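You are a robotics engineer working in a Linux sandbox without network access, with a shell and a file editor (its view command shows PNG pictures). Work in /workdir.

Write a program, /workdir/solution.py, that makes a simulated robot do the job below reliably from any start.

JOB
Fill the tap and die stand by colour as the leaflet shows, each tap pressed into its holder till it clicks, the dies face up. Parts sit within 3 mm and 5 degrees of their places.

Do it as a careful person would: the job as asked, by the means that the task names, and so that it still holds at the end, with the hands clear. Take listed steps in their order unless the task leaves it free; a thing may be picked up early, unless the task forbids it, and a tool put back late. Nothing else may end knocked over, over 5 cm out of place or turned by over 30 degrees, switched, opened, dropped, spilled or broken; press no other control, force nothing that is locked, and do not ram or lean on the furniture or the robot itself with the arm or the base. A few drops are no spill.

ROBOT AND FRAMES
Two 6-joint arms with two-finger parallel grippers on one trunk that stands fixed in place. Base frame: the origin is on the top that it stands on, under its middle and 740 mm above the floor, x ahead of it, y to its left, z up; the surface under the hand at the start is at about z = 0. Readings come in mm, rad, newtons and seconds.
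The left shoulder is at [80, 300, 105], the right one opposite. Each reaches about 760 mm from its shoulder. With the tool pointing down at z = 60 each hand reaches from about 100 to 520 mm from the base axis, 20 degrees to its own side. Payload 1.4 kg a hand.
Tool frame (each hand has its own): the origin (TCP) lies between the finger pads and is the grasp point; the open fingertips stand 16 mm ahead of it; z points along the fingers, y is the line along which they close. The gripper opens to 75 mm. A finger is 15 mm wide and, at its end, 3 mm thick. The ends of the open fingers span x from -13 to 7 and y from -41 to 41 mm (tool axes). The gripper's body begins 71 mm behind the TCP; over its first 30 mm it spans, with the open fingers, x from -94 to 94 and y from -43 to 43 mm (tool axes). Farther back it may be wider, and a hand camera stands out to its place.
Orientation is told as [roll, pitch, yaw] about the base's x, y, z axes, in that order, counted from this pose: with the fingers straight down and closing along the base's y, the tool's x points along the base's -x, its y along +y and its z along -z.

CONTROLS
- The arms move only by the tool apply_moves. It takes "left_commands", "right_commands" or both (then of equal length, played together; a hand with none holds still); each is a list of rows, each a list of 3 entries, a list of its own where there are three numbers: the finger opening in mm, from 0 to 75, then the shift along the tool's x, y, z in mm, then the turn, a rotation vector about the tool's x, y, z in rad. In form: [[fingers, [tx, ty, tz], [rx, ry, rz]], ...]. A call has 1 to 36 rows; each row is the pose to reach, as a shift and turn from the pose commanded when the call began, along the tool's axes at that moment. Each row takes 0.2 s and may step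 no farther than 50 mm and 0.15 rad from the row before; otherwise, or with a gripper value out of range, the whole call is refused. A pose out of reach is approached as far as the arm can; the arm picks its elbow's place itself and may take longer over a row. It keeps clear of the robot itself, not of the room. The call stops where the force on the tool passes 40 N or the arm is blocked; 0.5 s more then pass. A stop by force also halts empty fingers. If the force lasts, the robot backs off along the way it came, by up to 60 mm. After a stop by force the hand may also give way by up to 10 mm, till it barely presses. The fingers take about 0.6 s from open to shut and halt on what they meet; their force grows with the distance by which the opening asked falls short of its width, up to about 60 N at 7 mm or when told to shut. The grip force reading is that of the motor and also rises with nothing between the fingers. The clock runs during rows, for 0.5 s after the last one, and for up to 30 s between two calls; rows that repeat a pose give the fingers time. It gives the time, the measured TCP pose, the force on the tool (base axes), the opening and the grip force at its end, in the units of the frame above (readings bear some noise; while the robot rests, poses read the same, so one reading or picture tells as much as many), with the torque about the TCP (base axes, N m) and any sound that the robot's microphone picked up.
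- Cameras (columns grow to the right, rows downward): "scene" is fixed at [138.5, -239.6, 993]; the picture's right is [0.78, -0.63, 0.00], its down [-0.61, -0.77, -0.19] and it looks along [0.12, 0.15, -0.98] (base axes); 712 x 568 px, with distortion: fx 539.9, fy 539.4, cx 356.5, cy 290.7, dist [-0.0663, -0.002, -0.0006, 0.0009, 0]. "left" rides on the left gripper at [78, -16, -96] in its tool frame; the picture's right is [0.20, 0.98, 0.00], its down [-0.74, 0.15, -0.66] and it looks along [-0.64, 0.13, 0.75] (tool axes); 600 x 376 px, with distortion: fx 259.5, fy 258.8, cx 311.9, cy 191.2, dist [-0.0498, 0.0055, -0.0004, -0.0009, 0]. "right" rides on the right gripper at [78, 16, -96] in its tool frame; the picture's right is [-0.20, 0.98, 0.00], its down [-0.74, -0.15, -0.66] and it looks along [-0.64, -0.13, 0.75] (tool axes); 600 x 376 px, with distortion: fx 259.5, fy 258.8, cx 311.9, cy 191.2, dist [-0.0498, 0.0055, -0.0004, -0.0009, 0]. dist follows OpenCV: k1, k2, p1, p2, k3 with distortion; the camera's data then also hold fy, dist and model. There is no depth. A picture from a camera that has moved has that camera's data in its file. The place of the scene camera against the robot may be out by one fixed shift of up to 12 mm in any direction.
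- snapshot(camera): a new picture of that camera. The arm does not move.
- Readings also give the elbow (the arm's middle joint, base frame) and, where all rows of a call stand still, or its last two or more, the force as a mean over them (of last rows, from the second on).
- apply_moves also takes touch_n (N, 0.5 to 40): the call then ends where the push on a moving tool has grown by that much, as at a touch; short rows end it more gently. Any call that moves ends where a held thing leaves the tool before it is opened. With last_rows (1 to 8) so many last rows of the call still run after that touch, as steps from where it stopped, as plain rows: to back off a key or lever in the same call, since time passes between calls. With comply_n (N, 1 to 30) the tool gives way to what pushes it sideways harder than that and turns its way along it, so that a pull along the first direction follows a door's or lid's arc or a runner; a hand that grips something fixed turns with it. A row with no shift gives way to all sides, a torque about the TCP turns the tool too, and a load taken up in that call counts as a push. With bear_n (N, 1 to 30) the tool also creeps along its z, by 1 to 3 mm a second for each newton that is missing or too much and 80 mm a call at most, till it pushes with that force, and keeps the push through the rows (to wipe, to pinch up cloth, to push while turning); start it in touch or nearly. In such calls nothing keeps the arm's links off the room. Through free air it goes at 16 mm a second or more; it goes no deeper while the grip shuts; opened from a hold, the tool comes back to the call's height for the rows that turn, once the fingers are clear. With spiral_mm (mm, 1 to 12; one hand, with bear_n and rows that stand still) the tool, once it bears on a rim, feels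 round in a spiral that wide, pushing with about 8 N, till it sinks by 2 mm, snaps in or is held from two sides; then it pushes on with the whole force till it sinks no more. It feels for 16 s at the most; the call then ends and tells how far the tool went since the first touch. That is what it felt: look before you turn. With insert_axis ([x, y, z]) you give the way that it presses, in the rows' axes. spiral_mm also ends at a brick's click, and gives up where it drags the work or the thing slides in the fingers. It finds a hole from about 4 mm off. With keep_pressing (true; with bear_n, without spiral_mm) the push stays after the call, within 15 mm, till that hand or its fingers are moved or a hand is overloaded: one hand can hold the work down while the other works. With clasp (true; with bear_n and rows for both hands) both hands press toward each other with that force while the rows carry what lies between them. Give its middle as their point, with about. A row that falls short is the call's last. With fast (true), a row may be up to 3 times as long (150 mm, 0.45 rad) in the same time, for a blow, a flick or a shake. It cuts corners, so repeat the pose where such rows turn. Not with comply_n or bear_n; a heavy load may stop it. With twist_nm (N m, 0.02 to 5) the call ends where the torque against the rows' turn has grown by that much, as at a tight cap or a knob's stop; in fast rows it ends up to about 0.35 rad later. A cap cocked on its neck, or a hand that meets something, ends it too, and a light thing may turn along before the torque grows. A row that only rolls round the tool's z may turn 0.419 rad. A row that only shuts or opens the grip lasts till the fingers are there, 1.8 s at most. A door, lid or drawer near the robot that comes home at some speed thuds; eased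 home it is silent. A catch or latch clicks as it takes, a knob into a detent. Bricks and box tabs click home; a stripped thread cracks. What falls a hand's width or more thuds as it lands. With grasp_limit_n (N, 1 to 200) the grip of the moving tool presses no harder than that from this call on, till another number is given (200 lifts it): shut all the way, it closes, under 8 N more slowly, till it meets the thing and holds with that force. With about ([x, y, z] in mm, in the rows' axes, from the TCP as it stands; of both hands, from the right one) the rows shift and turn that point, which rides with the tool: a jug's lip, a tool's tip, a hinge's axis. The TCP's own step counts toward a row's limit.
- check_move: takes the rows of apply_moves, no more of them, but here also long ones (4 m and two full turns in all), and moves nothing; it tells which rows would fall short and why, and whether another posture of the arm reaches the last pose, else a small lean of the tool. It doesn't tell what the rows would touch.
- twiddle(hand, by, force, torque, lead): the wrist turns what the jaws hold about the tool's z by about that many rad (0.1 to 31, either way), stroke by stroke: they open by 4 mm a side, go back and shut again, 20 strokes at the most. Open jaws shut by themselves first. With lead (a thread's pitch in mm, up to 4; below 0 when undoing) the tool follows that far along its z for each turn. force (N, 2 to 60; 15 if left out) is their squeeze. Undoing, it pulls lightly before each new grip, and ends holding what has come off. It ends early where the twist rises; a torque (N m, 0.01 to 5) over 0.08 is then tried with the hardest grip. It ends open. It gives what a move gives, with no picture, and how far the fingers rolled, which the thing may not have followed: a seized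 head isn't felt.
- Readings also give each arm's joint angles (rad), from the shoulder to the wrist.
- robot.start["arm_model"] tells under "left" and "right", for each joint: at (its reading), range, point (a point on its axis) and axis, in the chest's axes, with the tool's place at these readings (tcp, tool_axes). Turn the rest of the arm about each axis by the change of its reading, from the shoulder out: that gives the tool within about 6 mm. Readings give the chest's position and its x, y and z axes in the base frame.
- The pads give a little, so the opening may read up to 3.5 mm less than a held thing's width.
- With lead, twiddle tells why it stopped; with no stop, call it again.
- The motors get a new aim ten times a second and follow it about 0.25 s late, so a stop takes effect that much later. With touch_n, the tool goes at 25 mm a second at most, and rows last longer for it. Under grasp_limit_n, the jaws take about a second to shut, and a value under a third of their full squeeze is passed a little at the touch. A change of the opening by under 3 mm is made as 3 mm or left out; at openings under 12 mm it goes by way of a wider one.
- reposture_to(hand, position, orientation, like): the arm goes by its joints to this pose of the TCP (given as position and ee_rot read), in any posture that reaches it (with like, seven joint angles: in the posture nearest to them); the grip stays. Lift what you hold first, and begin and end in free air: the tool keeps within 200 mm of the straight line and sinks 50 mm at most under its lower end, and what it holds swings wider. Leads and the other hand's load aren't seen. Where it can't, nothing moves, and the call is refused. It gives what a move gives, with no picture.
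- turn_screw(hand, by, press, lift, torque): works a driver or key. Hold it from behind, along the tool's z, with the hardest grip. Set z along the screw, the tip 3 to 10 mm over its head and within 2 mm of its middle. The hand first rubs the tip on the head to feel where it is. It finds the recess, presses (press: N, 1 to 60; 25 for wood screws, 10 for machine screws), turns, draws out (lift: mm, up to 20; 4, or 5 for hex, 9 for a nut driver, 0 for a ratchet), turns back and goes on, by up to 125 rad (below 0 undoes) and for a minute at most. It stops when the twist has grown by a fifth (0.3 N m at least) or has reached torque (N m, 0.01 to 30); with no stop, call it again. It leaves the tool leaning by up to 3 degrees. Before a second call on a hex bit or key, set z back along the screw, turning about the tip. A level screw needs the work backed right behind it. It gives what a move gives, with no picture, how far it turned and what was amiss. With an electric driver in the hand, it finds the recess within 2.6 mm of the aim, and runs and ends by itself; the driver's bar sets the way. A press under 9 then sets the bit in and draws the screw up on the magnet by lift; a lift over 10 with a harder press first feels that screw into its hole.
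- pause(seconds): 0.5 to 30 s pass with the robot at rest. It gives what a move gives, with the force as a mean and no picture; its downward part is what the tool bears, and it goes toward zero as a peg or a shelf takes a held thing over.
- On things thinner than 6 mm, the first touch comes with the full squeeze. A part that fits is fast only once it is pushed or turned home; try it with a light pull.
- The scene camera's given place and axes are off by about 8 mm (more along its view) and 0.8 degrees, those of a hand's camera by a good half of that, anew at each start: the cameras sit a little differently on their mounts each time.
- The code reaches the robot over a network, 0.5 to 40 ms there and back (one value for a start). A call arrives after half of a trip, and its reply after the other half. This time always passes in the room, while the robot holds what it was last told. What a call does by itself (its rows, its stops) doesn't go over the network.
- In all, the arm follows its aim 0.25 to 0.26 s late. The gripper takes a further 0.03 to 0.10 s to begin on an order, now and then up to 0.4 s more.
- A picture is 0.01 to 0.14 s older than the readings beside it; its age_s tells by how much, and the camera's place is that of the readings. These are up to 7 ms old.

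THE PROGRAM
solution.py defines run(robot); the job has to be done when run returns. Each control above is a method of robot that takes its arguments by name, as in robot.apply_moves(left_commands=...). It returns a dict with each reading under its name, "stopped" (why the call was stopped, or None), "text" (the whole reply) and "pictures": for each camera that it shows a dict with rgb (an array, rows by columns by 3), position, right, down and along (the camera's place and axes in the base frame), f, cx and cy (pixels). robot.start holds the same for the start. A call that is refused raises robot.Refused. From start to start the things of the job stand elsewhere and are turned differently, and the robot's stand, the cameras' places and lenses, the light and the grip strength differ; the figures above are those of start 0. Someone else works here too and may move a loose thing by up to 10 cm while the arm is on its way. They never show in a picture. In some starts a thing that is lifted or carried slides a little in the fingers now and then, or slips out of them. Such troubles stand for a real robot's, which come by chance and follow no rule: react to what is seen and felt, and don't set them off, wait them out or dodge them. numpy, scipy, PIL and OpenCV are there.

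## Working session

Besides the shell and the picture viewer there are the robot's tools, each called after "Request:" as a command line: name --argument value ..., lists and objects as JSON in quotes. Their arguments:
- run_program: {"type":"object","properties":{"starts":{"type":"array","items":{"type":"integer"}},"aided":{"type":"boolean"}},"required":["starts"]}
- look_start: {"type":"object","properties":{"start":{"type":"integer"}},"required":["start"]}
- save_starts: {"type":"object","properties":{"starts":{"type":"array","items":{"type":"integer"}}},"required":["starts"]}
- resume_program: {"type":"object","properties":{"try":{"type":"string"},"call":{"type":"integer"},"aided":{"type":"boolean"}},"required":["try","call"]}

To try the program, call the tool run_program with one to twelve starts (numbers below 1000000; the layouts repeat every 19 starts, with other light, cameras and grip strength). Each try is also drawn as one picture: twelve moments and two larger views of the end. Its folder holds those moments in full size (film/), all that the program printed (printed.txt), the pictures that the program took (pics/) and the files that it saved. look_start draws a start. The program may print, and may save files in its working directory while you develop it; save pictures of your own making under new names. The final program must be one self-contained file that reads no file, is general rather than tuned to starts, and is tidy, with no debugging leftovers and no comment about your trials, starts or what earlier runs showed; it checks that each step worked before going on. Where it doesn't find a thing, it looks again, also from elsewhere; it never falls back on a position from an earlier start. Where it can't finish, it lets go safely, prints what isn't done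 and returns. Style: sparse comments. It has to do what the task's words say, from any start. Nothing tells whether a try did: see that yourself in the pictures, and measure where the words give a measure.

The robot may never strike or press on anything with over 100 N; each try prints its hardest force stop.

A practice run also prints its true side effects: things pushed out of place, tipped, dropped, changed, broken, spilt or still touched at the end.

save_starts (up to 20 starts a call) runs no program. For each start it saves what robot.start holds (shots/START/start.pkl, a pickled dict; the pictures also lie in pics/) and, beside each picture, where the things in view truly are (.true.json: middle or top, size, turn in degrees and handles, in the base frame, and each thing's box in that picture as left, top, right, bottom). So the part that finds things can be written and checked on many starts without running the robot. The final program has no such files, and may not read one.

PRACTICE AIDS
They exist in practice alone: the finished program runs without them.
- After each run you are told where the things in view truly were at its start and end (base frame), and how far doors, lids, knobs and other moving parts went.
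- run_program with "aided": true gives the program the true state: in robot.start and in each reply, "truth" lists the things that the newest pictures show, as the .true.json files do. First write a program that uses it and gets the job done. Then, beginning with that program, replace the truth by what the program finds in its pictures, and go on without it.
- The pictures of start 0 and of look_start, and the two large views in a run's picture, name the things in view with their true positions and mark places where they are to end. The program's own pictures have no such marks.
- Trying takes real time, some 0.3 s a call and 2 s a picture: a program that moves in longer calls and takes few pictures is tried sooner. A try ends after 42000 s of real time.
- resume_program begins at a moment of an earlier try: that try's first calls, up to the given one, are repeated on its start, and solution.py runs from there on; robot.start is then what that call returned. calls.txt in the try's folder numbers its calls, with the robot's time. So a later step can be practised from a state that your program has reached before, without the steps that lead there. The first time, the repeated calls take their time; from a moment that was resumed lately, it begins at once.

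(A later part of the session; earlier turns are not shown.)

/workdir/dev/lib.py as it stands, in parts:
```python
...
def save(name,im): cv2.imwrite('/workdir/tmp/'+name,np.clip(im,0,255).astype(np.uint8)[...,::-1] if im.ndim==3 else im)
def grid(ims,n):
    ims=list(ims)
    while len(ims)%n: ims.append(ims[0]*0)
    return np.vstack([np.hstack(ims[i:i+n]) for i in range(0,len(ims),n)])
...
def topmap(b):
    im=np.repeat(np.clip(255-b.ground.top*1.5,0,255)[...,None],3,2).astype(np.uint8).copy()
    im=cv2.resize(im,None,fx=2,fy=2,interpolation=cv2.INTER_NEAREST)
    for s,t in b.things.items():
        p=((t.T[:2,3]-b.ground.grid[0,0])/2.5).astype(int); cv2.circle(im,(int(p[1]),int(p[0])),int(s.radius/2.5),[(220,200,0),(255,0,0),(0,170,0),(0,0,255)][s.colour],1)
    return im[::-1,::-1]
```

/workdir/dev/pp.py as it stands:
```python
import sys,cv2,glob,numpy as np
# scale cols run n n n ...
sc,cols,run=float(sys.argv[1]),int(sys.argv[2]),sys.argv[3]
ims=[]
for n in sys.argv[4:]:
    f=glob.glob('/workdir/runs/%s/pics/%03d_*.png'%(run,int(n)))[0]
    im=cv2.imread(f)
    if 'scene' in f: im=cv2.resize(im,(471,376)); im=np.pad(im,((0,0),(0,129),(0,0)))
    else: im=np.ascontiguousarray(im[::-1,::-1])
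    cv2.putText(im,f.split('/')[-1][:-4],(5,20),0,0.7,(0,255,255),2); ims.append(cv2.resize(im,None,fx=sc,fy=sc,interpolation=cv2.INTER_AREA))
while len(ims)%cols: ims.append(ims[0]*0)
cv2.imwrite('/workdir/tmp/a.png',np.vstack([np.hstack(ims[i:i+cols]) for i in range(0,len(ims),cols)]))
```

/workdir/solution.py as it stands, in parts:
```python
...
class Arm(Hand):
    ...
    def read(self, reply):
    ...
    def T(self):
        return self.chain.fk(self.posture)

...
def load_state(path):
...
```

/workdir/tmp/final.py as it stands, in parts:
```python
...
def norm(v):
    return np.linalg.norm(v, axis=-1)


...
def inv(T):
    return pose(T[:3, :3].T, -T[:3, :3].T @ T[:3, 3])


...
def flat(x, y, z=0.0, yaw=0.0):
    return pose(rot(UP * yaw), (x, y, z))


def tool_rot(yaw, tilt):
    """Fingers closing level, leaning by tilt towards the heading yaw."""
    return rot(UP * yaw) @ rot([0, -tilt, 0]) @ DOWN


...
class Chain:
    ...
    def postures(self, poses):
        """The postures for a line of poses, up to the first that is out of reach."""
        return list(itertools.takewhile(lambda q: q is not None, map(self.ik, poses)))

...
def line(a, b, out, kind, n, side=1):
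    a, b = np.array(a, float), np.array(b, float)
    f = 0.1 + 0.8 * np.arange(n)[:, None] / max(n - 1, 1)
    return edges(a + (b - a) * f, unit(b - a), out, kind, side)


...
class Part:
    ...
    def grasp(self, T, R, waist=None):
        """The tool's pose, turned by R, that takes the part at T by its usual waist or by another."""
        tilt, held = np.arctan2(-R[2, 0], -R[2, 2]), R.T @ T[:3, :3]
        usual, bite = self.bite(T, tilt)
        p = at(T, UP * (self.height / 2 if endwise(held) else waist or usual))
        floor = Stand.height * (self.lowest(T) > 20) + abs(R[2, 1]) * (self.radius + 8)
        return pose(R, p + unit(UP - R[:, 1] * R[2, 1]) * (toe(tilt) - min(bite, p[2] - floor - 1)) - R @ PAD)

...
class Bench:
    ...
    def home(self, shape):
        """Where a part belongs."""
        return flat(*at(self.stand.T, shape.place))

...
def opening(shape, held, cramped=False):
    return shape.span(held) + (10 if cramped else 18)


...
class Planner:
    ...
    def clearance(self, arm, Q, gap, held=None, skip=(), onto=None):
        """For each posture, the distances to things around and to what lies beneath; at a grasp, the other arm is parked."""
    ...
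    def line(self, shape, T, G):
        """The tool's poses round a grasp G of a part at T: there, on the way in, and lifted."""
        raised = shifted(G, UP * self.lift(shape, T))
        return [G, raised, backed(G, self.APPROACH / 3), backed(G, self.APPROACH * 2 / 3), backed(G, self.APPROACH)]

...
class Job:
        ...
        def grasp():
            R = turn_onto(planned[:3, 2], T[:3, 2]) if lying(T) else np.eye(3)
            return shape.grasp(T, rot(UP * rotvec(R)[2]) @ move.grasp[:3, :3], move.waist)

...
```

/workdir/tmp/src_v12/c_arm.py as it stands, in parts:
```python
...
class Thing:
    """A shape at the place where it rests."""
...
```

Request:
run_program --starts '[467,473]' --aided true

```text
start 467: the program ran to its end; ended at 56 s after 42 calls; force stops 0; side effects: none; picture: runs/054_start467/film.png
truly, at the start (base frame, mm): yellow tap holder middle [254.0, -361.0, 23.0], turned -48.0 degrees; yellow banded die middle [582.0, 79.0, 6.0], turned -24.0 degrees; red tap holder middle [480.0, -307.0, 23.0], turned -113.0 degrees; red banded die middle [302.0, 73.0, 7.0], turned -90.0 degrees; green tap holder middle [343.0, -440.0, 23.0], turned -101.0 degrees; green banded die middle [491.0, 96.0, 9.0], turned -64.0 degrees; blue tap holder middle [488.0, -433.0, 23.0], turned 98.0 degrees; blue banded die middle [155.0, 47.0, 11.0], turned 101.0 degrees; yellow ringed tap middle [402.0, 6.0, 49.0], turned -90.0 degrees; red ringed tap middle [272.0, 6.0, 54.0], turned -90.0 degrees; green ringed tap middle [467.0, 6.0, 61.0], turned -90.0 degrees; blue ringed tap middle [337.0, 6.0, 64.0], turned -90.0 degrees; knurled nut middle [357.0, 338.0, 86.0], turned -90.0 degrees; chaser middle [381.0, 359.0,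 45.0], turned -45.0 degrees; pipe guide middle [357.0, 383.0, 77.0], turned -90.0 degrees; die head cover middle [357.0, 383.0, 71.0], turned -90.0 degrees
truly, at the end (base frame, mm): yellow tap holder middle [254.0, -361.0, 23.0], turned -48.0 degrees; yellow banded die middle [582.0, 79.0, 6.0], turned -24.0 degrees; red tap holder middle [480.0, -307.0, 23.0], turned -113.0 degrees; red banded die middle [302.0, 73.0, 7.0], turned -90.0 degrees; green tap holder middle [343.0, -440.0, 23.0], turned -101.0 degrees; green banded die middle [491.0, 96.0, 9.0], turned -64.0 degrees; blue tap holder middle [488.0, -433.0, 23.0], turned 98.0 degrees; blue banded die middle [155.0, 47.0, 11.0], turned 101.0 degrees; yellow ringed tap middle [402.0, 6.0, 49.0], turned -90.0 degrees; red ringed tap middle [272.0, 6.0, 54.0], turned -90.0 degrees; green ringed tap middle [467.0, 6.0, 61.0], turned -90.0 degrees; blue ringed tap middle [337.0, 6.0, 64.0], turned -90.0 degrees; knurled nut middle [357.0, 338.0, 86.0], turned -90.0 degrees; chaser middle [333.0, 359.0, 45.0], turned -135.0 degrees; pipe guide middle [357.0, 383.0, 77.0], turned -90.0 degrees; die head cover middle [357.0, 383.0, 71.0], turned -90.0 degrees
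yellow die (inf, None)
real time 82

start 473: the program ran to its end; ended at 58 s after 42 calls; force stops 0; side effects: none; picture: runs/054_start473/film.png
truly, at the start (base frame, mm): yellow tap holder middle [344.0, -419.0, 23.0], turned -1.0 degrees; yellow banded die middle [663.0, 6.0, 6.0], turned -27.0 degrees; red tap holder middle [493.0, -341.0, 23.0], turned 150.0 degrees; red banded die middle [346.0, 85.0, 7.0], turned -70.0 degrees; green tap holder middle [207.0, -247.0, 23.0], turned 82.0 degrees; green banded die middle [540.0, 35.0, 9.0], turned -71.0 degrees; blue tap holder middle [486.0, -436.0, 23.0], turned 61.0 degrees; blue banded die middle [154.0, 183.0, 11.0], turned 77.0 degrees; yellow ringed tap middle [321.0, 1.0, 49.0], turned -83.0 degrees; red ringed tap middle [192.0, -16.0, 54.0], turned -83.0 degrees; green ringed tap middle [385.0, 9.0, 61.0], turned -83.0 degrees; blue ringed tap middle [256.0, -8.0, 64.0], turned -83.0 degrees; knurled nut middle [357.0, 338.0, 86.0], turned -90.0 degrees; pipe guide middle [357.0, 383.0, 77.0], turned -90.0 degrees; die head cover middle [357.0, 383.0, 71.0], turned -90.0 degrees; chaser middle [381.0, 407.0, 45.0], turned 45.0 degrees
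truly, at the end (base frame, mm): yellow tap holder middle [344.0, -419.0, 23.0], turned -1.0 degrees; yellow banded die middle [663.0, 6.0, 6.0], turned -27.0 degrees; red tap holder middle [493.0, -341.0, 23.0], turned 150.0 degrees; red banded die middle [346.0, 85.0, 7.0], turned -70.0 degrees; green tap holder middle [207.0, -247.0, 23.0], turned 82.0 degrees; green banded die middle [540.0, 35.0, 9.0], turned -71.0 degrees; blue tap holder middle [486.0, -436.0, 23.0], turned 61.0 degrees; blue banded die middle [154.0, 183.0, 11.0], turned 77.0 degrees; yellow ringed tap middle [321.0, 1.0, 49.0], turned -83.0 degrees; red ringed tap middle [192.0, -16.0, 54.0], turned -83.0 degrees; green ringed tap middle [385.0, 9.0, 61.0], turned -83.0 degrees; blue ringed tap middle [256.0, -8.0, 64.0], turned -83.0 degrees; knurled nut middle [357.0, 338.0, 86.0], turned -90.0 degrees; chaser middle [333.0, 359.0, 45.0], turned -135.0 degrees; pipe guide middle [357.0, 383.0, 77.0], turned -90.0 degrees; die head cover middle [357.0, 383.0, 71.0], turned -90.0 degrees
yellow die (np.float64(35.52907190970656), '(yaw -42 tilt 48)')
real time 81
```

```bash
cd /workdir && cp tmp/final_v12.py solution.py && export OMP_NUM_THREADS=1 OPENBLAS_NUM_THREADS=1 && cat > dev/t100.py <<'E'
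exec(open('/workdir/dev/lib.py').read())
ims=[]
for run in sys.argv[1:]:
    job=load_state(sorted(glob.glob(f'/workdir/runs/{run}/state_*.pkl'))[0]); b=job.bench
    print(run,{s.name:t.T[:3,3].round() for s,t in b.things.items() if isinstance(s,Die)})
    ims.append(np.ascontiguousarray(topmap(b)))
save('a.png',grid(ims,1))
E
python3 dev/t100.py 054_start467 054_start473; python3 dev/pp.py 0.7 3 053_start467 2 5 7 10 13 15 18 21 23; cp tmp/a.png tmp/b.png; python3 dev/t100.py 054_start467 054_start473 >/dev/null
```

```text
054_start467 {'yellow die': array([579.,  78.,   0.]), 'red die': array([299.,  73.,   0.]), 'green die': array([488.,  96.,   0.]), 'blue die': array([151.,  48.,   0.])}
054_start473 {'yellow die': array([656.,   9.,   0.]), 'red die': array([338.,  86.,   0.]), 'green die': array([532.,  37.,   0.]), 'blue die': array([145., 183.,   0.])}
```

View /workdir/tmp/a.png

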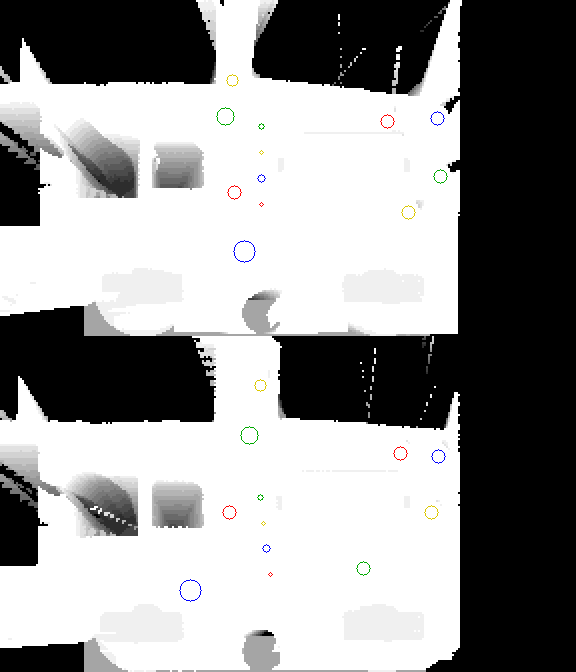

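View /workdir/tmp/b.png

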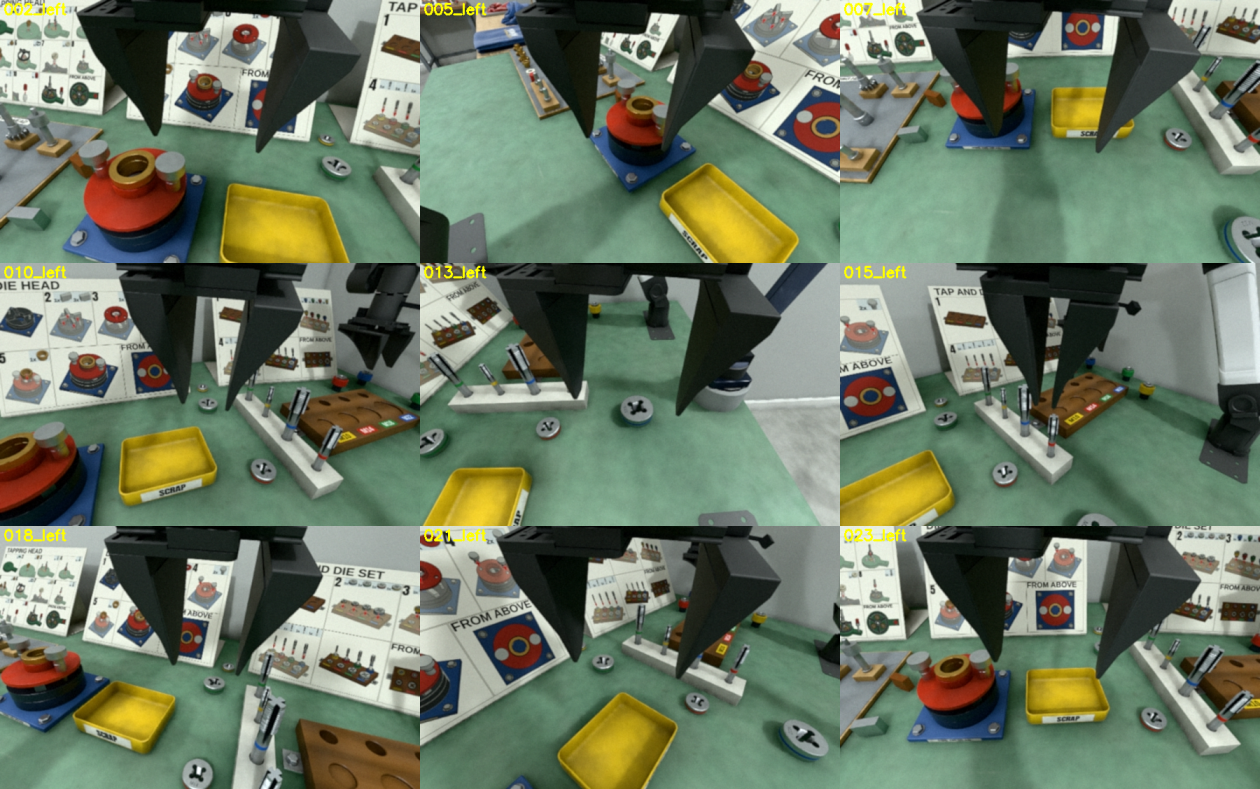

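```bash
cd /workdir && export OMP_NUM_THREADS=1 OPENBLAS_NUM_THREADS=1 && cat > dev/t101.py <<'E'
exec(open('/workdir/dev/lib.py').read())
run=sys.argv[1]
job=load_state(sorted(glob.glob(f'/workdir/runs/{run}/state_*.pkl'))[0]); b=job.bench; pl=job.planner
s=b.shapes[0]; T=b.things[s].T
if len(sys.argv)>2: T=flat(float(sys.argv[2]),float(sys.argv[3]))
for o in b.shapes[1:4]: b.things[o]=Thing(o,b.home(o))
for arm in b.arms:
    print(arm.side, arm.chain.base, norm(T[:2,3]-arm.chain.base))
    d=T[:2,3]-arm.chain.base; h=np.arctan2(d[1],d[0])
    for tilt in (0,10,20,30,40,48,56,64):
        row=[]
        for yaw in np.radians(range(-96,97,12)):
            G=s.grasp(T,tool_rot(h+yaw,np.radians(tilt))); line=pl.line(s,T,G); P=arm.chain.postures(line)
            if len(P)<len(line): row.append('   .  '); continue
            m=min(map(arm.chain.margin,P))
            c=np.array(pl.clearance(arm,np.array(P),opening(s,inv(G)@T),None,[s],'table')).min(1)
            row.append('%s%2d/%-2d'%('m' if m<0.06 else ' ',np.clip(c[0],-9,99),np.clip(c[1],-9,99)))
        print(tilt,' '.join(row))
E
python3 dev/t101.py 054_start467; python3 dev/t101.py 054_start473;  python3 dev/t101.py 054_start473 645 91; sed -n 1,135p src/c_arm.py
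```

```text
right [  60. -300.] 642.0246214906866
0    .      .      .      .      .      .      .      .      .      .      .      .      .      .      .      .      .  
10    .      .      .      .      .      .      .      .      .      .      .      .      .      .      .      .      .  
20    .      .      .      .      .      .      .      .      .      .      .      .      .      .      .      .      .  
30    .      .      .      .      .      .      .      .      .      .      .      .      .      .      .      .      .  
40    .      .      .      .      .      .      .      .    -9/18    .      .      .      .      .      .      .      .  
48    .      .      .      .      .    -1/4    0/4   -9/4   -9/4   -9/4   -5/4   -9/4     .      .      .      .      .  
56    .      .      .      .    -2/-9   0/-9   6/-9  -9/-9  -9/-9  -9/-9  -9/-9  -9/-9  -9/-9    .      .      .      .  
64    .      .      .      .     0/-9   9/-9   1/-9  -9/-9  -9/-9  -9/-9  -8/-9  -9/-9  -9/-9    .      .      .      .  
left [ 60. 300.] 563.9125007358857
0    .      .      .      .      .      .      .      .      .      .      .      .      .      .      .      .      .  
10    .      .      .      .      .      .      .      .      .      .      .      .      .      .      .      .      .  
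20    .      .      .      .      .      .      .      .      .      .      .      .      .      .      .      .      .  
30    .      .      .      .    -9/19  -9/19  -9/19  -9/19  -9/19  -6/19  -9/19  -9/19  -9/19    .      .      .      .  
40    .      .      .    -9/18  -9/18  -9/18  -9/18  -9/18  -8/18  -7/18  -6/18  -7/18  -9/18  -2/18    .      .      .  
48    .      .      .    -9/4   -9/4   -9/4   -9/4   -9/4   -9/4   -5/4   -1/4   -9/4   -9/4   -9/4     .      .      .  
56    .      .      .    -9/-9  -9/-9  -9/-9  -9/-9  -9/-9  -8/-9  -2/-9   0/-9  -9/-9  -9/-9  -9/-9    .      .      .  
64    .      .      .    -9/-9  -9/-9  -9/-9  -9/-9  -9/-9  -8/-9   0/-9   7/-9  -9/-9  -9/-9  -9/-9    .      .      .  
right [  60.  -299.9] 670.7107742804426
0    .      .      .      .      .      .      .      .      .      .      .      .      .      .      .      .      .  
10    .      .      .      .      .      .      .      .      .      .      .      .      .      .      .      .      .  
20    .      .      .      .      .      .      .      .      .      .      .      .      .      .      .      .      .  
30    .      .      .      .      .      .      .      .      .      .      .      .      .      .      .      .      .  
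40    .      .      .      .      .      .      .      .      .      .      .      .      .      .      .      .      .  
48    .      .      .      .      .      .      .    -9/4   -9/4   -9/4     .      .      .      .      .      .      .  
56    .      .      .      .      .     0/-9  -7/-9  -9/-9  -9/-9  -9/-9  -9/-9  -9/-9    .      .      .      .      .  
64    .      .      .      .      .     0/-9  -7/-9  -9/-9  -9/-9  -9/-9  -9/-9  -9/-9    .      .      .      .      .  
left [ 60.  300.1] 663.1338488460606
0    .      .      .      .      .      .      .      .      .      .      .      .      .      .      .      .      .  
10    .      .      .      .      .      .      .      .      .      .      .      .      .      .      .      .      .  
20    .      .      .      .      .      .      .      .      .      .      .      .      .      .      .      .      .  
30    .      .      .      .      .      .      .      .      .      .      .      .      .      .      .      .      .  
40    .      .      .      .      .      .      .      .      .      .      .      .      .      .      .      .      .  
48    .      .      .      .      .      .    -6/4    3/4    2/4    0/4   -3/4     .      .      .      .      .      .  
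56    .      .      .      .      .    -9/-9  -9/-9  10/-9   5/-9   0/-9  -3/-9  -9/-9    .      .      .      .      .  
64    .      .      .      .    -9/-9  -9/-9  -9/-9   6/-9  13/-9   4/-9  -2/-9  -9/-9  -9/-9    .      .      .      .  
right [  60.  -299.9] 703.5821274023381
0    .      .      .      .      .      .      .      .      .      .      .      .      .      .      .      .      .  
10    .      .      .      .      .      .      .      .      .      .      .      .      .      .      .      .      .  
20    .      .      .      .      .      .      .      .      .      .      .      .      .      .      .      .      .  
30    .      .      .      .      .      .      .      .      .      .      .      .      .      .      .      .      .  
40    .      .      .      .      .      .      .      .      .      .      .      .      .      .      .      .      .  
48    .      .      .      .      .      .      .      .      .      .      .      .      .      .      .      .      .  
56    .      .      .      .      .      .      .    -9/-9  -4/-9   2/-9    .      .      .      .      .      .      .  
64    .      .      .      .      .      .    -9/-9  -5/-9   3/-9   9/-9  -9/-9    .      .      .      .      .      .  
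left [ 60.  300.1] 621.2469798719346
0    .      .      .      .      .      .      .      .      .      .      .      .      .      .      .      .      .  
10    .      .      .      .      .      .      .      .      .      .      .      .      .      .      .      .      .  
20    .      .      .      .      .      .      .      .      .      .      .      .      .      .      .      .      .  
30    .      .      .      .      .      .      .      .      .      .      .      .      .      .      .      .      .  
40    .      .      .      .      .      .    -9/18  -9/18  -9/18  -9/18  -9/18    .      .      .      .      .      .  
48    .      .      .      .      .    -9/4   -9/4   -9/4   -9/4   -9/4   -9/4   -9/4     .      .      .      .      .  
56    .      .      .      .    -9/-9  -9/-9  -9/-9  -9/-9  -9/-9  -9/-9  -9/-9  -9/-9  -7/-9    .      .      .      .  
64    .      .      .    -9/-9  -9/-9  -9/-9  -9/-9  -9/-9  -9/-9  -9/-9  -9/-9  -8/-9   0/-9    .      .      .      .  


# ---------------------------------------------------------------- the arms

class Camera:
    """The fixed camera, with the error of its given pose."""

    def __init__(self):
        self.x = np.zeros(6)
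        self.mean, self.info = np.zeros(6), np.diag(1 / np.array([0.012] * 3 + [9, 9, 14]) ** 2)

    def camera(self, state):
        return nudged(state, self.x)

    def sensitivity(self, state, p):
        return rigid_sensitivity(self.camera(state), p)


def rigid_sensitivity(T, p):
    """Turn, and shift at p, per turn and shift along the axes of T."""
    R = T[:3, :3]
    return np.block([[R, np.zeros((3, 3))], [cross(R.T, p - T[:3, 3]).T, R]])


class Hand:
    """Where a hand truly is: joint offsets, sag, backlash, the camera's seat and the base's lean, learnt from pictures."""
    SPREAD = np.array([0.03] * 6 + [0.002, 0.002, 0.01, 0.01, 0.01, 0.01] + [0.003]
                      + [0.008] * 3 + [4, 4, 6] + [0.004, 0.007, 0.001, 1.5, 2, 1.5])

    def __init__(self, start, side):
        self.side = side
        self.chain, self.motors = (Chain(start["arm_model"][side], np.array(start["chest position"], float)) for _ in range(2))
        self.mean, self.info = np.zeros(25), np.diag(1 / self.SPREAD ** 2)
        self.mean[[1, 20]] = 0.012, -0.018
        self.x = self.mean.copy()
        reading = pose(Rotation.from_euler("xyz", start[side + "_ee_rot"]).as_matrix() @ DOWN, start[side + "_position"])
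        self.seat = inv(reading) @ View(start["pictures"][side]).T

    @property
    def x(self):
        return self._x

    @x.setter
    def x(self, x):
        base = flat(*self.chain.base)
        self._x, self.chain.lean = x, nudged(base, x[19:]) @ inv(base)

    @property
    def mount(self):
        return nudged(self.seat, self.x[13:19])

    def terms(self, q, way):
        weight = self.chain.weight(q)
        slack = np.clip(weight / 0.05 - np.multiply(way, (1, 0, 0, 0, 0, 1)), -1, 1)
        return np.c_[np.eye(6), np.diag(weight - (0, 4, 5, 0, 0, 0)), slack]

    def true_joints(self, q, way):
        return q + self.terms(q, way) @ self.x[:13]

    def camera(self, state):
        return self.chain.fk(self.true_joints(*state)) @ self.mount

    def sensitivity(self, state, p):
        T, points, axes = self.chain.links(self.true_joints(*state))
        joints = np.vstack([axes.T, cross(axes, p - points).T]) @ self.terms(*state)
        return np.c_[joints, rigid_sensitivity(T @ self.mount, p), rigid_sensitivity(flat(*self.chain.base), p)]

    def fit_mount(self, views):
        """Finds the camera's seat from the fingers' outline in pictures, given as (view, gap)."""
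        info, x = np.diag(1 / self.SPREAD[13:19] ** 2), np.zeros(6)
        for view, gap in views:
            keep, view.T, view.open = (view.T, view.open), nudged(self.seat, x), np.ones_like(view.open)
            cov = np.linalg.inv(info)
            reach = 3 * np.sqrt(cov[3, 3]) + 1
            shifts = np.vstack([disc(reach, 0.8) + UP * z * reach for z in (-1, -0.5, 0, 0.5, 1)]) @ view.T[:3, :3].T
            S = rigid_sensitivity(view.T, np.zeros(3))
            fit = Fit(view, Fingers(gap), best_shift(view, Fingers(gap), np.eye(4), shifts), S @ cov @ S.T * 4)
            if fit.support > 0.45:
                seen = inv(self.seat) @ inv(fit.T) @ view.T
                gain = S.T @ fit.info @ S
                x = np.linalg.solve(info + gain, info @ x + gain @ np.r_[rotvec(seen[:3, :3]), seen[:3, 3]])
                info = info + gain
            view.T, view.open = keep
        self.x[13:19] = self.mean[13:19] = x
        self.info[13:19, 13:19] = info

    def mask(self, view, gap):
        for hull in Fingers(gap).hulls():
            uv = np.clip(view.project(hull, self.mount), -2000, 2000)
            cv2.fillConvexPoly(view.open, cv2.convexHull(uv.round().astype(np.int32)), 0)
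        view.open = cv2.erode(view.open, np.ones((7, 7), np.uint8))


class Arm(Hand):
    """Moves one arm in joint space, leading each joint by its friction and by the load."""
    STIFFNESS = np.array([80, 80, 80, 10, 10, 10]) * 1e3
    FRICTION = np.array([6, 13, 17, 14, 12, 17]) * 1e-3
    BREAKAWAY = np.array([13, 33, 26, 25, 20, 18]) * 1e-3
    SCATTER = np.array([2.5, 4, 4.5, 2, 1.5, 2]) * 1e-3
    LINK_BALLS, UPPER_BALLS, BODY_BALLS = 8, 12, 30

    def __init__(self, robot, side):
        super().__init__(robot.start, side)
        self.robot, self.opening, self.load, self.clicked = robot, 75.0, None, False
        self.stick, self.kick = self.FRICTION.copy(), np.tile(self.BREAKAWAY, (2, 1))
        self.way, self.doubt = np.zeros(6), np.ones(6)
        self.read(robot.start)
        self.aim, self.came_by = self.q.copy(), self.q[None]

    def read(self, reply):
        q = np.array(reply[self.side + "_joint angles"])[JOINTS]
        T = self.motors.fk(q)
        R = Rotation.from_euler("xyz", reply[self.side + "_ee_rot"]).as_matrix() @ DOWN
        w = 1 / np.array([0.15] * 3 + [8e-4] * 3)
        miss = np.r_[reply[self.side + "_position"] - T[:3, 3], rotvec(R @ T[:3, :3].T)] * w
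        A = self.motors.jacobian(q) * w[:, None]
        self.q = q + np.linalg.solve(A.T @ A + np.eye(6) / 7e-4 ** 2, A.T @ miss)
        self.gap, self.reply = reply[self.side + "_finger_gap"], reply
        self.clicked = self.clicked or any(word in str(reply.get("heard")) for word in ("snap", "click"))
        remark(reply)  #D

    @property
    def posture(self):
        return self.true_joints(self.q, self.way)

    @property
    def T(self):
        return self.chain.fk(self.posture)

    def lookout(self, heading, radius, z, turn, tilt):
        heading, turn = -np.sign(self.chain.base[1]) * np.radians([heading, turn])
        p = self.chain.base + radius * np.array([np.cos(heading), np.sin(heading)])
        return pose(tool_rot(heading + turn, np.radians(tilt)), (*p, z))

    @property
```

```bash
cd /workdir && sed -n 135,175p src/c_arm.py; sed -n 208,420p src/c_arm.py; grep -n "class Part" -A95 src/b_vision.py; grep -n "def toe" -B2 -A8 src/*.py; grep -n "class Fingers" -A50 src/b_vision.py
```

```text
    @property
    def parking(self):
        return self.lookout(-5, 190, 185, 0, 10)

    def readings_for(self, q):
        return q - self.terms(q, 0) @ self.x[:13]

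    def spring(self, q, force, point):
        """The lead of the joints' aims that makes a point of the tool exert a force."""
        return self.chain.jacobian(q, point)[:3].T @ force / self.STIFFNESS

    def sag(self, q):
        return 0 if self.load is None else self.spring(q, UP * self.load[0], self.load[1])

    def commands(self, poses, opening):
        """The rows from the first of some poses through the others."""
        steps = [inv(poses[0]) @ T for T in poses[1:]]
        return {self.side + "_commands": [[opening, D[:3, 3].tolist(), rotvec(D[:3, :3]).tolist()] for D in steps]}

    def allows(self, T):
        """Whether the robot's own guard lets the arm fold as far as a true pose needs."""
        q = self.chain.ik(T)
        if q is None or q[2] < 2.15:
            return q is not None
        poses = [self.motors.fk(q) for q in np.linspace(self.aim, self.readings_for(q), 13)]
        try:
            text = self.robot.check_move(**self.commands(poses, 75))["text"]
            return "no clear posture" not in text or "the other arm" in text
        except self.robot.Refused:
            return True

    def send(self, aims):
        limits = self.motors.limits
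        aims = np.clip(aims, limits[:, 0] + 0.002, limits[:, 1] - 0.002)
        poses = [self.motors.fk(self.aim)]
        for T in map(self.motors.fk, aims):
            last = poses[-1]
            n = int(max(norm(T[:3, 3] - last[:3, 3]) / 48, norm(rotvec(T[:3, :3] @ last[:3, :3].T)) / 0.14)) + 1
            poses += [between(last, T, (i + 1) / n) for i in range(n)]
        for i in range(0, len(poses) - 1, 36):
            try:

    def run(self, corners):
        """Goes through true postures along straight lines in joint space, easing into each."""
        last, path, self.came_by = self.q, [], np.array(corners)
        for q in map(self.readings_for, corners):
            length = max(np.abs(q - last).max() / 0.11, norm(self.chain.fk(last)[:3, 3] - self.chain.fk(q)[:3, 3]) / 32)
            f = np.linspace(0, 1, int(length * 1.25) + 3)[1:]
            path += [last + (q - last) * x for x in 0.5 * f + 0.5 * np.sin(f * np.pi / 2)]
            last = q
        self.follow(path)

    def slide(self, T, step=12.0, free=True):
        """Goes to a true pose along a straight line, as far as it is within reach."""
        A = self.T
        n = int(max(norm(A[:3, 3] - T[:3, 3]) / step, norm(rotvec(A[:3, :3] @ T[:3, :3].T)) / 0.08)) + 1
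        path = self.chain.postures(between(A, T, f) for f in np.linspace(0, 1, n + 1))
        if len(path) > 1:
            self.follow([self.q + self.readings_for(q) - self.readings_for(path[0]) for q in path[1:]], free)

    def pulse(self, step):
        """Brief pulls move joints by less than the jump with which they break loose under a steady one."""
        q, way = self.q, np.sign(step)
        rest, index = q + self.sag(q), ((way > 0).astype(int), np.arange(6))
        self.send([rest + way * self.kick[index] + step / 0.8, rest + step])
        gone = (self.q - q) * way
        lack = np.abs(step) - gone + 0.004 * (gone < 0.25 * np.abs(step))
        self.kick[index] += 0.7 * np.abs(way) * np.clip(lack, -0.01, 0.01)
        self.kick = np.clip(self.kick, 0.3 * self.BREAKAWAY, 2.2 * self.BREAKAWAY)

    def settle(self, point, goal, sideways, upward, along=UP, tries=5):
        """Brings a point of the tool near a goal, moving as few joints as will do; errors are measured across `along`."""
        W = np.array([[1, 0, -along[0] / along[2]], [0, 1, -along[1] / along[2]], [0, 0, sideways / upward]])
        misses = []
        for _ in range(tries):
            miss, J = W @ (goal - at(self.T, point)), W @ self.chain.jacobian(self.posture, point)[:3]
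            misses.append(max(norm(miss[:2]), abs(miss[2])))
            if misses[-1] < sideways or len(misses) > 2 and min(misses) > max(2.5, 0.8 * misses[0]):
                break
            choices = []
            for joints in (list(c) for n in (1, 2, 3) for c in itertools.combinations(range(5), n)):
                A, step = J[:, joints], np.zeros(6)
                step[joints] = np.linalg.solve(A.T @ A + np.eye(len(joints)) * 30 ** 2, A.T @ miss)
                scatter = ((A * self.SCATTER[joints]) ** 2).sum()
                choices.append((norm(miss - J @ step) ** 2 + norm(30 * step) ** 2 + 0.5 * scatter, step))
            step = min(choices, key=lambda c: c[0])[1]
            q = self.q  #D
            if np.abs(step).max() > 0.025:
                self.follow([self.q + step])
            else:
                self.pulse(step)
            say("    pulse", miss, step * 1e3, (self.q - q) * 1e3)  #D

    def descent(self, point):
        """The way a point of the tool goes when the shoulder alone moves, per millimetre of height."""
        way = self.chain.jacobian(self.posture, point)[:3, 1]
        return way / way[2]

    def dip(self, point, z):
        """Lowers a point of the tool to a height by the shoulder alone; what it meets is touched lightly."""
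        lever = self.chain.jacobian(self.posture, point)[2, 1]
        self.follow([self.q + np.eye(6)[1] * (z - at(self.T, point)[2]) / lever], free=False)

    def press(self, point, first, last):
        """Changes a downward push at a point of the tool smoothly between two forces."""
        forces = np.linspace(first, last, int(abs(last - first) / 3.5) + 2)[1:]
        self.send([self.q + self.spring(self.q, -UP * force, point) for force in np.r_[forces, last]])

    def grip(self, opening):
        self.opening = float(np.clip(opening, 0, 75))
        self.send([self.aim] * 2)

    def balls(self, Q, gap, held=None):
        """Spheres that cover the arm, for each true posture: the held part first, then fingers, hand and links."""
        side = np.sign(self.seat[1, 3])
        hand = Fingers(gap).balls() + [(x, y, -70, 13) for x in (-83, -57, -30, -4) for y in (-32, -11, 11, 32)]
        hand += [(-76, 0, -92, 16), (-44, 0, -92, 30)]
        hand += [(85, 17 * side, -104, 20), (52, 11 * side, -111, 13), (20, 5 * side, -116, 13), (-44, 0, -120, 38)]
        if held:
            shape, T = held
            hand = [(*at(T, p[:3]), p[3]) for p in cover(shape)] + hand
        P, frames, hand = self.chain.point, self.chain.frames(Q), np.array(hand, float)
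        groups = [(5, at(self.chain.tool, hand[:, :3])), (3, np.array([P[4] - (21, 0, 0), self.chain.wrist])),
                  (2, np.linspace(P[3], P[2], 6))]
        centres = [p @ frames[j][:, :3, :3].transpose(0, 2, 1) + frames[j][:, None, :3, 3] for j, p in groups]
        return np.concatenate(centres, 1), np.r_[hand[:, 3], [40] * self.LINK_BALLS]

    def bones(self, Q):
        """The base column and the upper arm as capsules."""
        P, frames = self.chain.point, self.chain.frames(Q)
        shoulder, elbow = (frames[1][:, :3, :3] @ P[j] + frames[1][:, :3, 3] for j in (1, 2))
        return [(np.tile(P[0] * (1, 1, 0), (len(Q), 1)), shoulder, 52), (shoulder, elbow, 36)]


def cover(shape):
    balls = []
    for r, z0, z1 in shape.solids:
        size = min(r, (z1 - z0) / 2)
        turns = np.arange(8) * np.pi / 4 if r > size + 2 else [0]
        balls += [((r - size) * np.cos(a), (r - size) * np.sin(a), z, size)
                  for z in np.linspace(z0 + size, z1 - size, int((z1 - z0) / 2 / size)) for a in turns]
    return balls


class Thing:
    """A shape at the place where it rests."""

    def __init__(self, shape, T):
        self.shape, self.T = shape, T


class Sighting:
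    """A thing's pose as one picture gave it, relative to the camera."""
    FLOOR = np.array([0.004] * 3 + [0.5] * 3)

    def __init__(self, thing, fit):
        self.source, self.state, self.thing = fit.view.source, fit.view.state, thing
        self.relative = inv(fit.camera) @ fit.T
        if isinstance(thing.shape, Stand):
            self.info = np.linalg.inv(np.linalg.inv(fit.info + np.diag([1e-2] * 3 + [1e-4] * 3)) + np.diag(self.FLOOR ** 2))
        else:
            self.info = np.zeros((6, 6))
            self.info[3:, 3:] = np.linalg.inv(np.linalg.inv(fit.info[3:, 3:] * 0.5 + np.eye(3) * 1e-4) + np.eye(3) * 0.8 ** 2)


def adjust(sightings, rounds=5):
    """Refits the cameras' errors and the things' places on the bench to all sightings."""
    sources = list({id(s.source): s.source for s in sightings}.values())
    things = list({id(s.thing): s.thing for s in sightings}.values())
    edges_at = np.cumsum([0] + [len(s.x) for s in sources] + [3] * len(things))
    span = {id(o): slice(a, b) for o, a, b in zip(sources + things, edges_at, edges_at[1:])}
    for turn in range(rounds):
        H, g = np.eye(edges_at[-1]) * 1e-6, np.zeros(edges_at[-1])
        for s in sources:
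            i = span[id(s)]
            H[i, i] += s.info
            g[i] += s.info @ (s.x - s.mean)
        for s in sightings:
            seen, T = s.source.camera(s.state) @ s.relative, s.thing.T
            back = np.kron(np.eye(2), seen[:3, :3].T)
            e = back @ np.r_[rotvec(seen[:3, :3] @ T[:3, :3].T), seen[:3, 3] - T[:3, 3]]
            A = np.zeros((6, len(g)))
            A[:, span[id(s.source)]] = back @ s.source.sensitivity(s.state, seen[:3, 3])
            A[:, span[id(s.thing)]] = -back[:, [3, 4, 2]]
            W = s.info / (1 + e @ s.info @ e / (4 + 30 * 0.3 ** turn * (rounds > 3)) ** 2)
            H += A.T @ W @ A
            g += A.T @ W @ e
        step = -np.linalg.solve(H, g)
        for s in sources:
            s.x = s.x + step[span[id(s)]]
        for t in things:
            dx, dy, yaw = step[span[id(t)]]
            t.T = pose(rot(UP * yaw * isinstance(t.shape, Stand)) @ t.T[:3, :3], t.T[:3, 3] + (dx, dy, 0))
196:class Part:
197-    """A round part, with its origin in the middle of its foot."""
198-
199-    def __init__(self, colour):
200-        self.colour, self.name = colour, COLOURS[colour] + " " + type(self).__name__.lower()
201-
202-    def grasp(self, T, R, waist=None):
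203-        """The tool's pose, turned by R, that takes the part at T by its usual waist or by another."""
204-        tilt, held = np.arctan2(-R[2, 0], -R[2, 2]), R.T @ T[:3, :3]
205-        usual, bite = self.bite(T, tilt)
206-        p = at(T, UP * (self.height / 2 if endwise(held) else waist or usual))
207-        floor = Stand.height * (self.lowest(T) > 20) + abs(R[2, 1]) * (self.radius + 8)
208-        return pose(R, p + unit(UP - R[:, 1] * R[2, 1]) * (toe(tilt) - min(bite, p[2] - floor - 1)) - R @ PAD)
209-
210-    def span(self, held):
211-        """The widest that the part is between the fingers."""
212-        return self.height + 16 * norm(held[::2, 2]) if endwise(held) else 2 * self.radius + 16 * abs(held[1, 2])
213-
214-    def holds(self):
215-        """All ways to take it when it lies: the waist, the hand's turn from its axis and lean about it, and a cost."""
216-        square = [(self.mark, 0, lean, 20 * lean ** 2) for lean in np.linspace(-0.42, 0.42, 5)] + [(self.mark, np.pi / 2, 0, 2)]
217-        return square + [(self.mark, turn + skew, 0, 10) for turn in (0, np.pi / 2) for skew in (-0.35, 0.35)]
218-
219-    def laid(self, x, y, z, yaw, sag=0):
220-        """The pose on its side, with the marked spot over (x, y) and the foot dipping by the angle sag."""
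221-        T = pose(rot(UP * yaw) @ rot([0, np.pi / 2 - sag, 0]))
222-        return shifted(T, (x, y, z - self.lowest(T)) - T[:3, 2] * (1, 1, 0) * self.mark)
223-
224-    def lowest(self, T):
225-        return T[2, 3] + min(T[2, 2] * end - r * norm(T[:2, 2]) for r, *ends in self.solids for end in ends)
226-
227-    def painted_at(self, p, R, eye):
228-        """The pose, turned by R, at which the eye sees the middle of the paint at p."""
229-        rows = self.outline((eye - p) @ R + UP * self.mark)
230-        paint = rows[rows[:, 9] == self.colour, :3]
231-        return pose(R, p - R @ (paint.mean(0) if len(paint) else UP * self.mark))
232-
233-    def likeness(self, view, T):
234-        return 1.0
235-
236-    def visible(self, rows, eye):
237-        rows = np.vstack(rows)
238-        for r, z0, z1 in self.solids:
239-            rows = rows[~blocked(rows[:, :3], eye, r - 0.5, z0 + 0.5, z1 - 0.5)]
240-        return rows
241-
242-
243-class Die(Part):
244-    rest, depth, sags, turn_step = 0.0, 4.0, (0.0, -np.pi / 2), 0.25
245-
246-    def __init__(self, colour):
247-        super().__init__(colour)
248-        self.radius, self.height = ((15, 11), (19, 14), (22.5, 18), (27.5, 22))[colour]
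249-        self.solids, self.mark, self.slim = [(self.radius, 0, self.height)], self.height / 2, self.radius
250-        self.weight, self.paint = 6.3e-5 * np.pi * self.radius ** 2 * self.height, 8 * self.radius
251-        self.spot = STEEL, self.height, np.array([0.65, 0.9, 1.15, 1.5]) * self.radius
252-        self.place = np.array([-17.5, Stand.COLUMNS[colour], Stand.height - self.depth])
253-
254-    def bite(self, T, tilt):
255-        return self.mark, 8 if lying(T) else self.mark - max(5, 0.37 * self.height) + 2 * abs(tilt)
256-
257-    def turned_over(self, T):
258-        return T @ pose(DOWN, UP * self.height)
259-
260-    def lettering(self, view, T):
261-        """How much dark lettering a picture shows round the face; the four holes cancel out."""
262-        P = spokes(144)[0][:, None] * np.linspace(0.5, 0.96, 24)[:, None] * self.radius + UP * self.height
263-        dark = cv2.morphologyEx(view.kind_at(LIGHT, view.project(at(T, P))), cv2.MORPH_BLACKHAT, np.ones((1, 13)))
264-        quarters = ndimage.uniform_filter1d(dark[:, 8:16].mean(1), 13, mode="wrap").reshape(4, 36)
265-        return quarters - np.median(quarters, 0)
266-
267-    def outline(self, eye):
268-        r, middle = self.radius, self.height / 2
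269-        way = np.sign(eye[2] - middle)
270-        far = circle(UP * (middle + way * (middle - 0.5)), r - 0.4, STEEL, 48)
271-        near = circle(UP * (middle + way * (middle - 1.0)), r, LIGHT, 48)
272-        band = stripe(eye, r + 0.1, middle - 2, middle + 2, self.colour, 32)
273-        if abs(eye[2] - middle) - middle > 0.22 * norm(eye):
274-            return np.vstack([far[~facing(far, eye)], near[facing(near, eye)], band])
275-        under = circle(UP * (middle - way * (middle - 0.7)), r - 0.3, LIGHT, 24, 0)
276-        return np.vstack([band, limbs(eye, r, middle - 2, middle + 2, self.colour, 4), under[facing(under, eye)]])
277-
278-
279-class Holder(Part):
280-    radius, slim, height, mark, weight, paint = 19.0, 19.0, 46.0, 30.0, 1.5, 700
281-    rest, depth, sags, turn_step = 0.0, 20.0, (0.0, 0.3, -0.73, -np.pi / 2), 0.3
282-    solids = [(12.2, 0, 20), (18.9, 21, 38.5), (13, 38.5, 45.4)]
283-
284-    def __init__(self, colour):
285-        super().__init__(colour)
286-        self.spot = colour, 28.0, (0, 17, 32, 45)
287-        self.place = np.array([42.5, Stand.COLUMNS[colour], Stand.height - self.depth])
288-
289-    def bite(self, T, tilt):
290-        return self.mark, 6
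291-
src/b_vision.py-189-
src/b_vision.py-190-
src/b_vision.py:191:def toe(tilt):
src/b_vision.py-192-    """How far the fingertips reach below the pad's point."""
src/b_vision.py-193-    return 4 * np.cos(tilt) + max(6 * np.sin(tilt), -11 * np.sin(tilt))
src/b_vision.py-194-
src/b_vision.py-195-
src/b_vision.py-196-class Part:
src/b_vision.py-197-    """A round part, with its origin in the middle of its foot."""
src/b_vision.py-198-
src/b_vision.py-199-    def __init__(self, colour):
477:class Fingers:
478-    """Outline of the two fingers in the tool frame."""
479-    INNER = np.array([[6, 0, 16], [-4.7, 0, 16.2], [-14.2, 0, 6], [-21.9, 0, -4], [-31.7, 0, -18], [-41.8, 0, -32]])
480-    OUTER = np.array([[6, 2.6, 16], [6.7, 7, -11.5], [7.2, 19.2, -42]])
481-    SECTIONS = (14.5, -5, 3), (7, -13, 4), (-3, -21, 6), (-14, -29, 9), (-28, -43, 14), (-44, -66, 20), (-60, -95, 26)
482-
483-    def __init__(self, gap):
484-        self.gap = gap
485-
486-    def outline(self, eye):
487-        rows = []
488-        for s in (1, -1):
489-            inner, outer = (V * (1, s, 1) + (0, s * self.gap / 2, 0) for V in (self.INNER, self.OUTER))
490-            rows += [line(a, b, (-1, -s, 1), LIGHT, n, -1) for a, b, n in zip(inner, inner[1:], (4, 5, 5, 6, 6))]
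491-            rows += [line(a, b, (0, s, 0), LIGHT, n, -1) for a, b, n in zip(outer, outer[1:], (12, 18))]
492-            rows.append(line(inner[0], outer[0], UP, LIGHT, 2, -1))
493-        return np.vstack(rows)
494-
495-    def hulls(self):
496-        tip = [(x, y, 16) for x in (6, -5) for y in (0, 2.6)]
497-        waist = [(x, y, -11.5) for x in (7, -28) for y in (0, 7)]
498-        root = [(x, y, z) for x, z in ((7, -42), (5, -54), (-15, -80), (-60, -55)) for y in (0, 26)]
499-        parts = [np.array(V) * (1, s, 1) + (0, s * self.gap / 2, 0) for V in (tip + waist, waist + root) for s in (1, -1)]
500-        wide = max(self.gap / 2 + 28, 52)
501-        return parts + [np.array([(x, y, z) for x in (-8, -90) for y in (-wide, wide) for z in (-60, -110)])]
502-
503-    def balls(self):
504-        out = []
505-        for z, back, thick in self.SECTIONS:
506-            r = thick / 2
507-            for x in np.linspace(back + r, 7 - r, int((7 - back) / (r + 8)) + 1):
508-                out += [(x, s * (self.gap / 2 + r), z, r) for s in (1, -1)]
509-        return out
510-
511-
512-# ---------------------------------------------------------------- searching a picture
513-
514-FIELD = np.mgrid[-70:740:3, -720:460:3, 0:1].astype(float)[..., 0].transpose(1, 2, 0)
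515-
516-
517-def annulus(inner, outer):
518-    g = np.arange(-int(outer / 3), int(outer / 3) + 1) * 3
519-    d = np.hypot(*np.meshgrid(g, g))
520-    K = ((d >= inner) & (d <= outer)).astype(np.float32)
521-    return K / K.sum()
522-
523-
524-def patches(view, kind, z, radii, lonely=1):
525-    """Over the bench at height z, how well the picture shows a patch of one material, of about the given size."""
526-    P = FIELD + UP * z
527-    uv, ahead = view.project(P), (P - view.eye) @ view.T[:3, 2]
```

```bash
cd /workdir && ls runs/053_start473/pics | grep png | sed 's/.png//; s/_left/L/; s/_right/R/; s/_scene/S/' | tr '\n' ' ' | cut -c1-1500; echo; python3 dev/pp.py 0.55 4 053_start473 $(ls runs/053_start473/pics | grep png | sed 's/_.*//' | sort -n | awk '$1>42' | head -16)
```

```text
000L 000R 000S 002L 005L 007L 008S 010L 013L 015L 016S 018L 021L 023L 024S 026R 029R 031R 032S 034R 037R 039R 040S 042R 045R 047R 048S 053R 055R 061R 063R 067R 071R 076R 082R 086L 088L 093L 095L 099L 1002L 1005R 1006S 1009L 1012L 1015R 1017R 1018S 1021L 1024R 1027L 1030R 1031S 1034R 1037L 1040L 1042S 1044R 1046S 1048L 1050S 1052R 1055L 1057S 1059R 1062L 1064S 1066R 1069L 1071S 1073R 1076L 1078S 1079S 1081L 1084R 1087L 1090L 1091S 1094R 1096R 1099L 1102R 1103S 1106L 1109R 110R 1112L 1115R 1116S 1119L 1122L 1125R 1127R 1128S 112R 1131L 1134R 1137L 1139L 1141L 1143L 1146R 1147S 114R 1150R 1153L 1156L 1158S 1160R 1162S 1164L 1166S 1168R 116R 1171L 1173S 1175R 1178L 1180S 1182R 1185L 1187S 1189R 1192L 1194S 1196R 1198R 120R 125R 129R 135R 138R 140R 150L 152L 155L 157L 160L 170R 172R 175R 177R 181R 186R 188R 194R 198L 200S 202L 205R 209L 212L 213S 216R 219R 223L 226R 227S 230L 233R 237L 240R 241S 244L 247L 251R 253R 254S 257L 260R 264L 267R 268S 271R 274L 278L 280S 282R 284S 286L 288S 290R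 293L 295S 297R 300L 302S 304R 307L 309S 311R 314L 316S 317S 319L 322R 325L 328L 329S 332R 335R 338L 341R 342S 345L 348R 351L 354R 355S 358L 361L 364R 366R 367S 370L 373R 376L 379R 380S 383L 385L 387L 390R 393L 397L 399S 401R 403S 405L 407S 409R 412L 414S 416R 419L 421S 423R 426L 428S 430R 433L 435S 437R 439R 444R 446R 449R 453R 455R 464R 466R 468R 473R 475R 478R 485R 489R 498R 502R 504R 506R 508R 511R 518R 522R 526R 535R 538R 540R 542R 544R 548R 556R 558R 560R 562R 567L 569L 571L 573L 576L 578L 5
```

View /workdir/tmp/a.png

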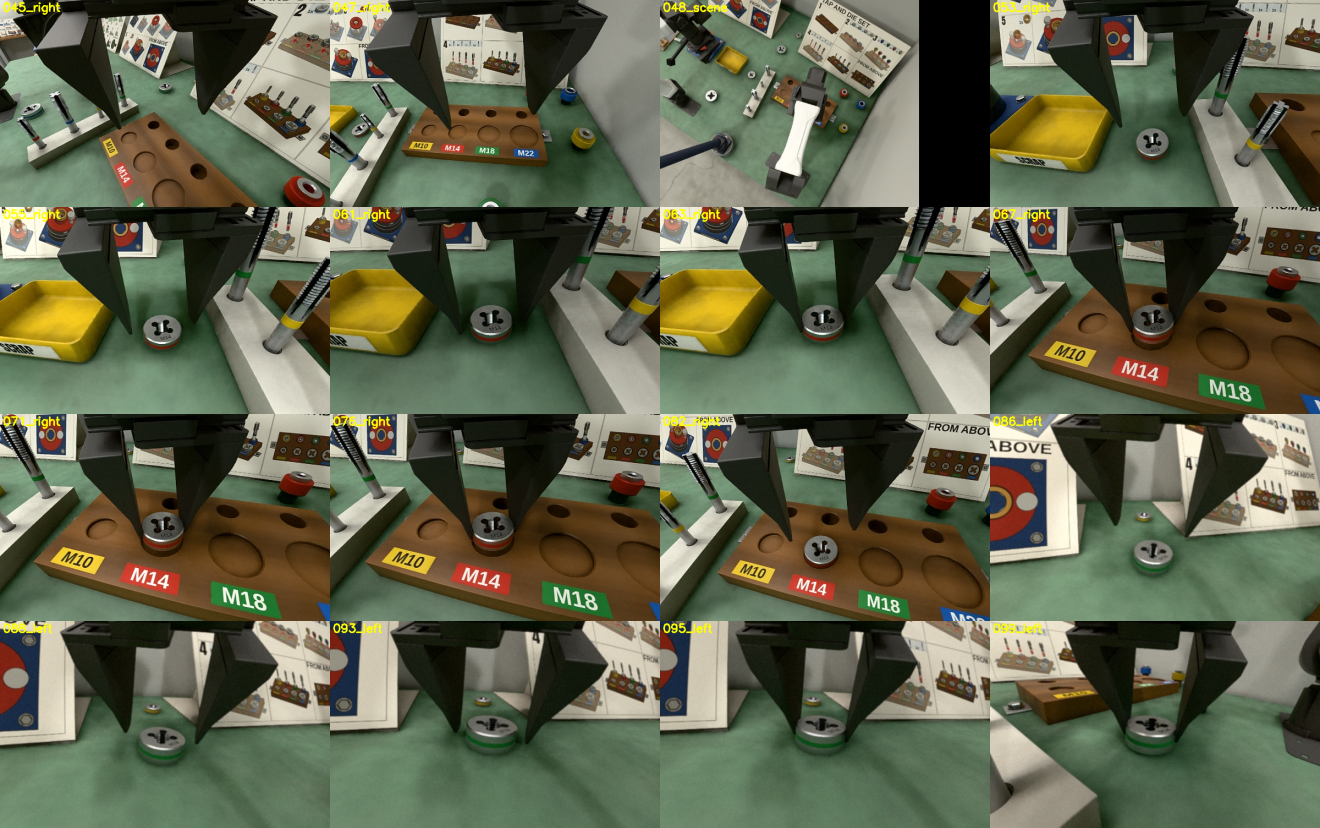

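```bash
cd /workdir && python3 dev/pp.py 0.7 3 053_start473 198 200 202 205 209 212 213 216 219 223 227 230; sed -n 188,200p runs/053_start473/calls.txt
```

```text
188 350.6 s snapshot
189 355.7 s apply_moves
190 358.5 s apply_moves
191 358.5 s snapshot
192 363.6 s apply_moves
193 366.7 s apply_moves
194 366.7 s snapshot
195 371.6 s apply_moves
196 374.5 s apply_moves
197 374.6 s snapshot
198 379.3 s apply_moves
199 381.7 s apply_moves
200 381.7 s snapshot
```

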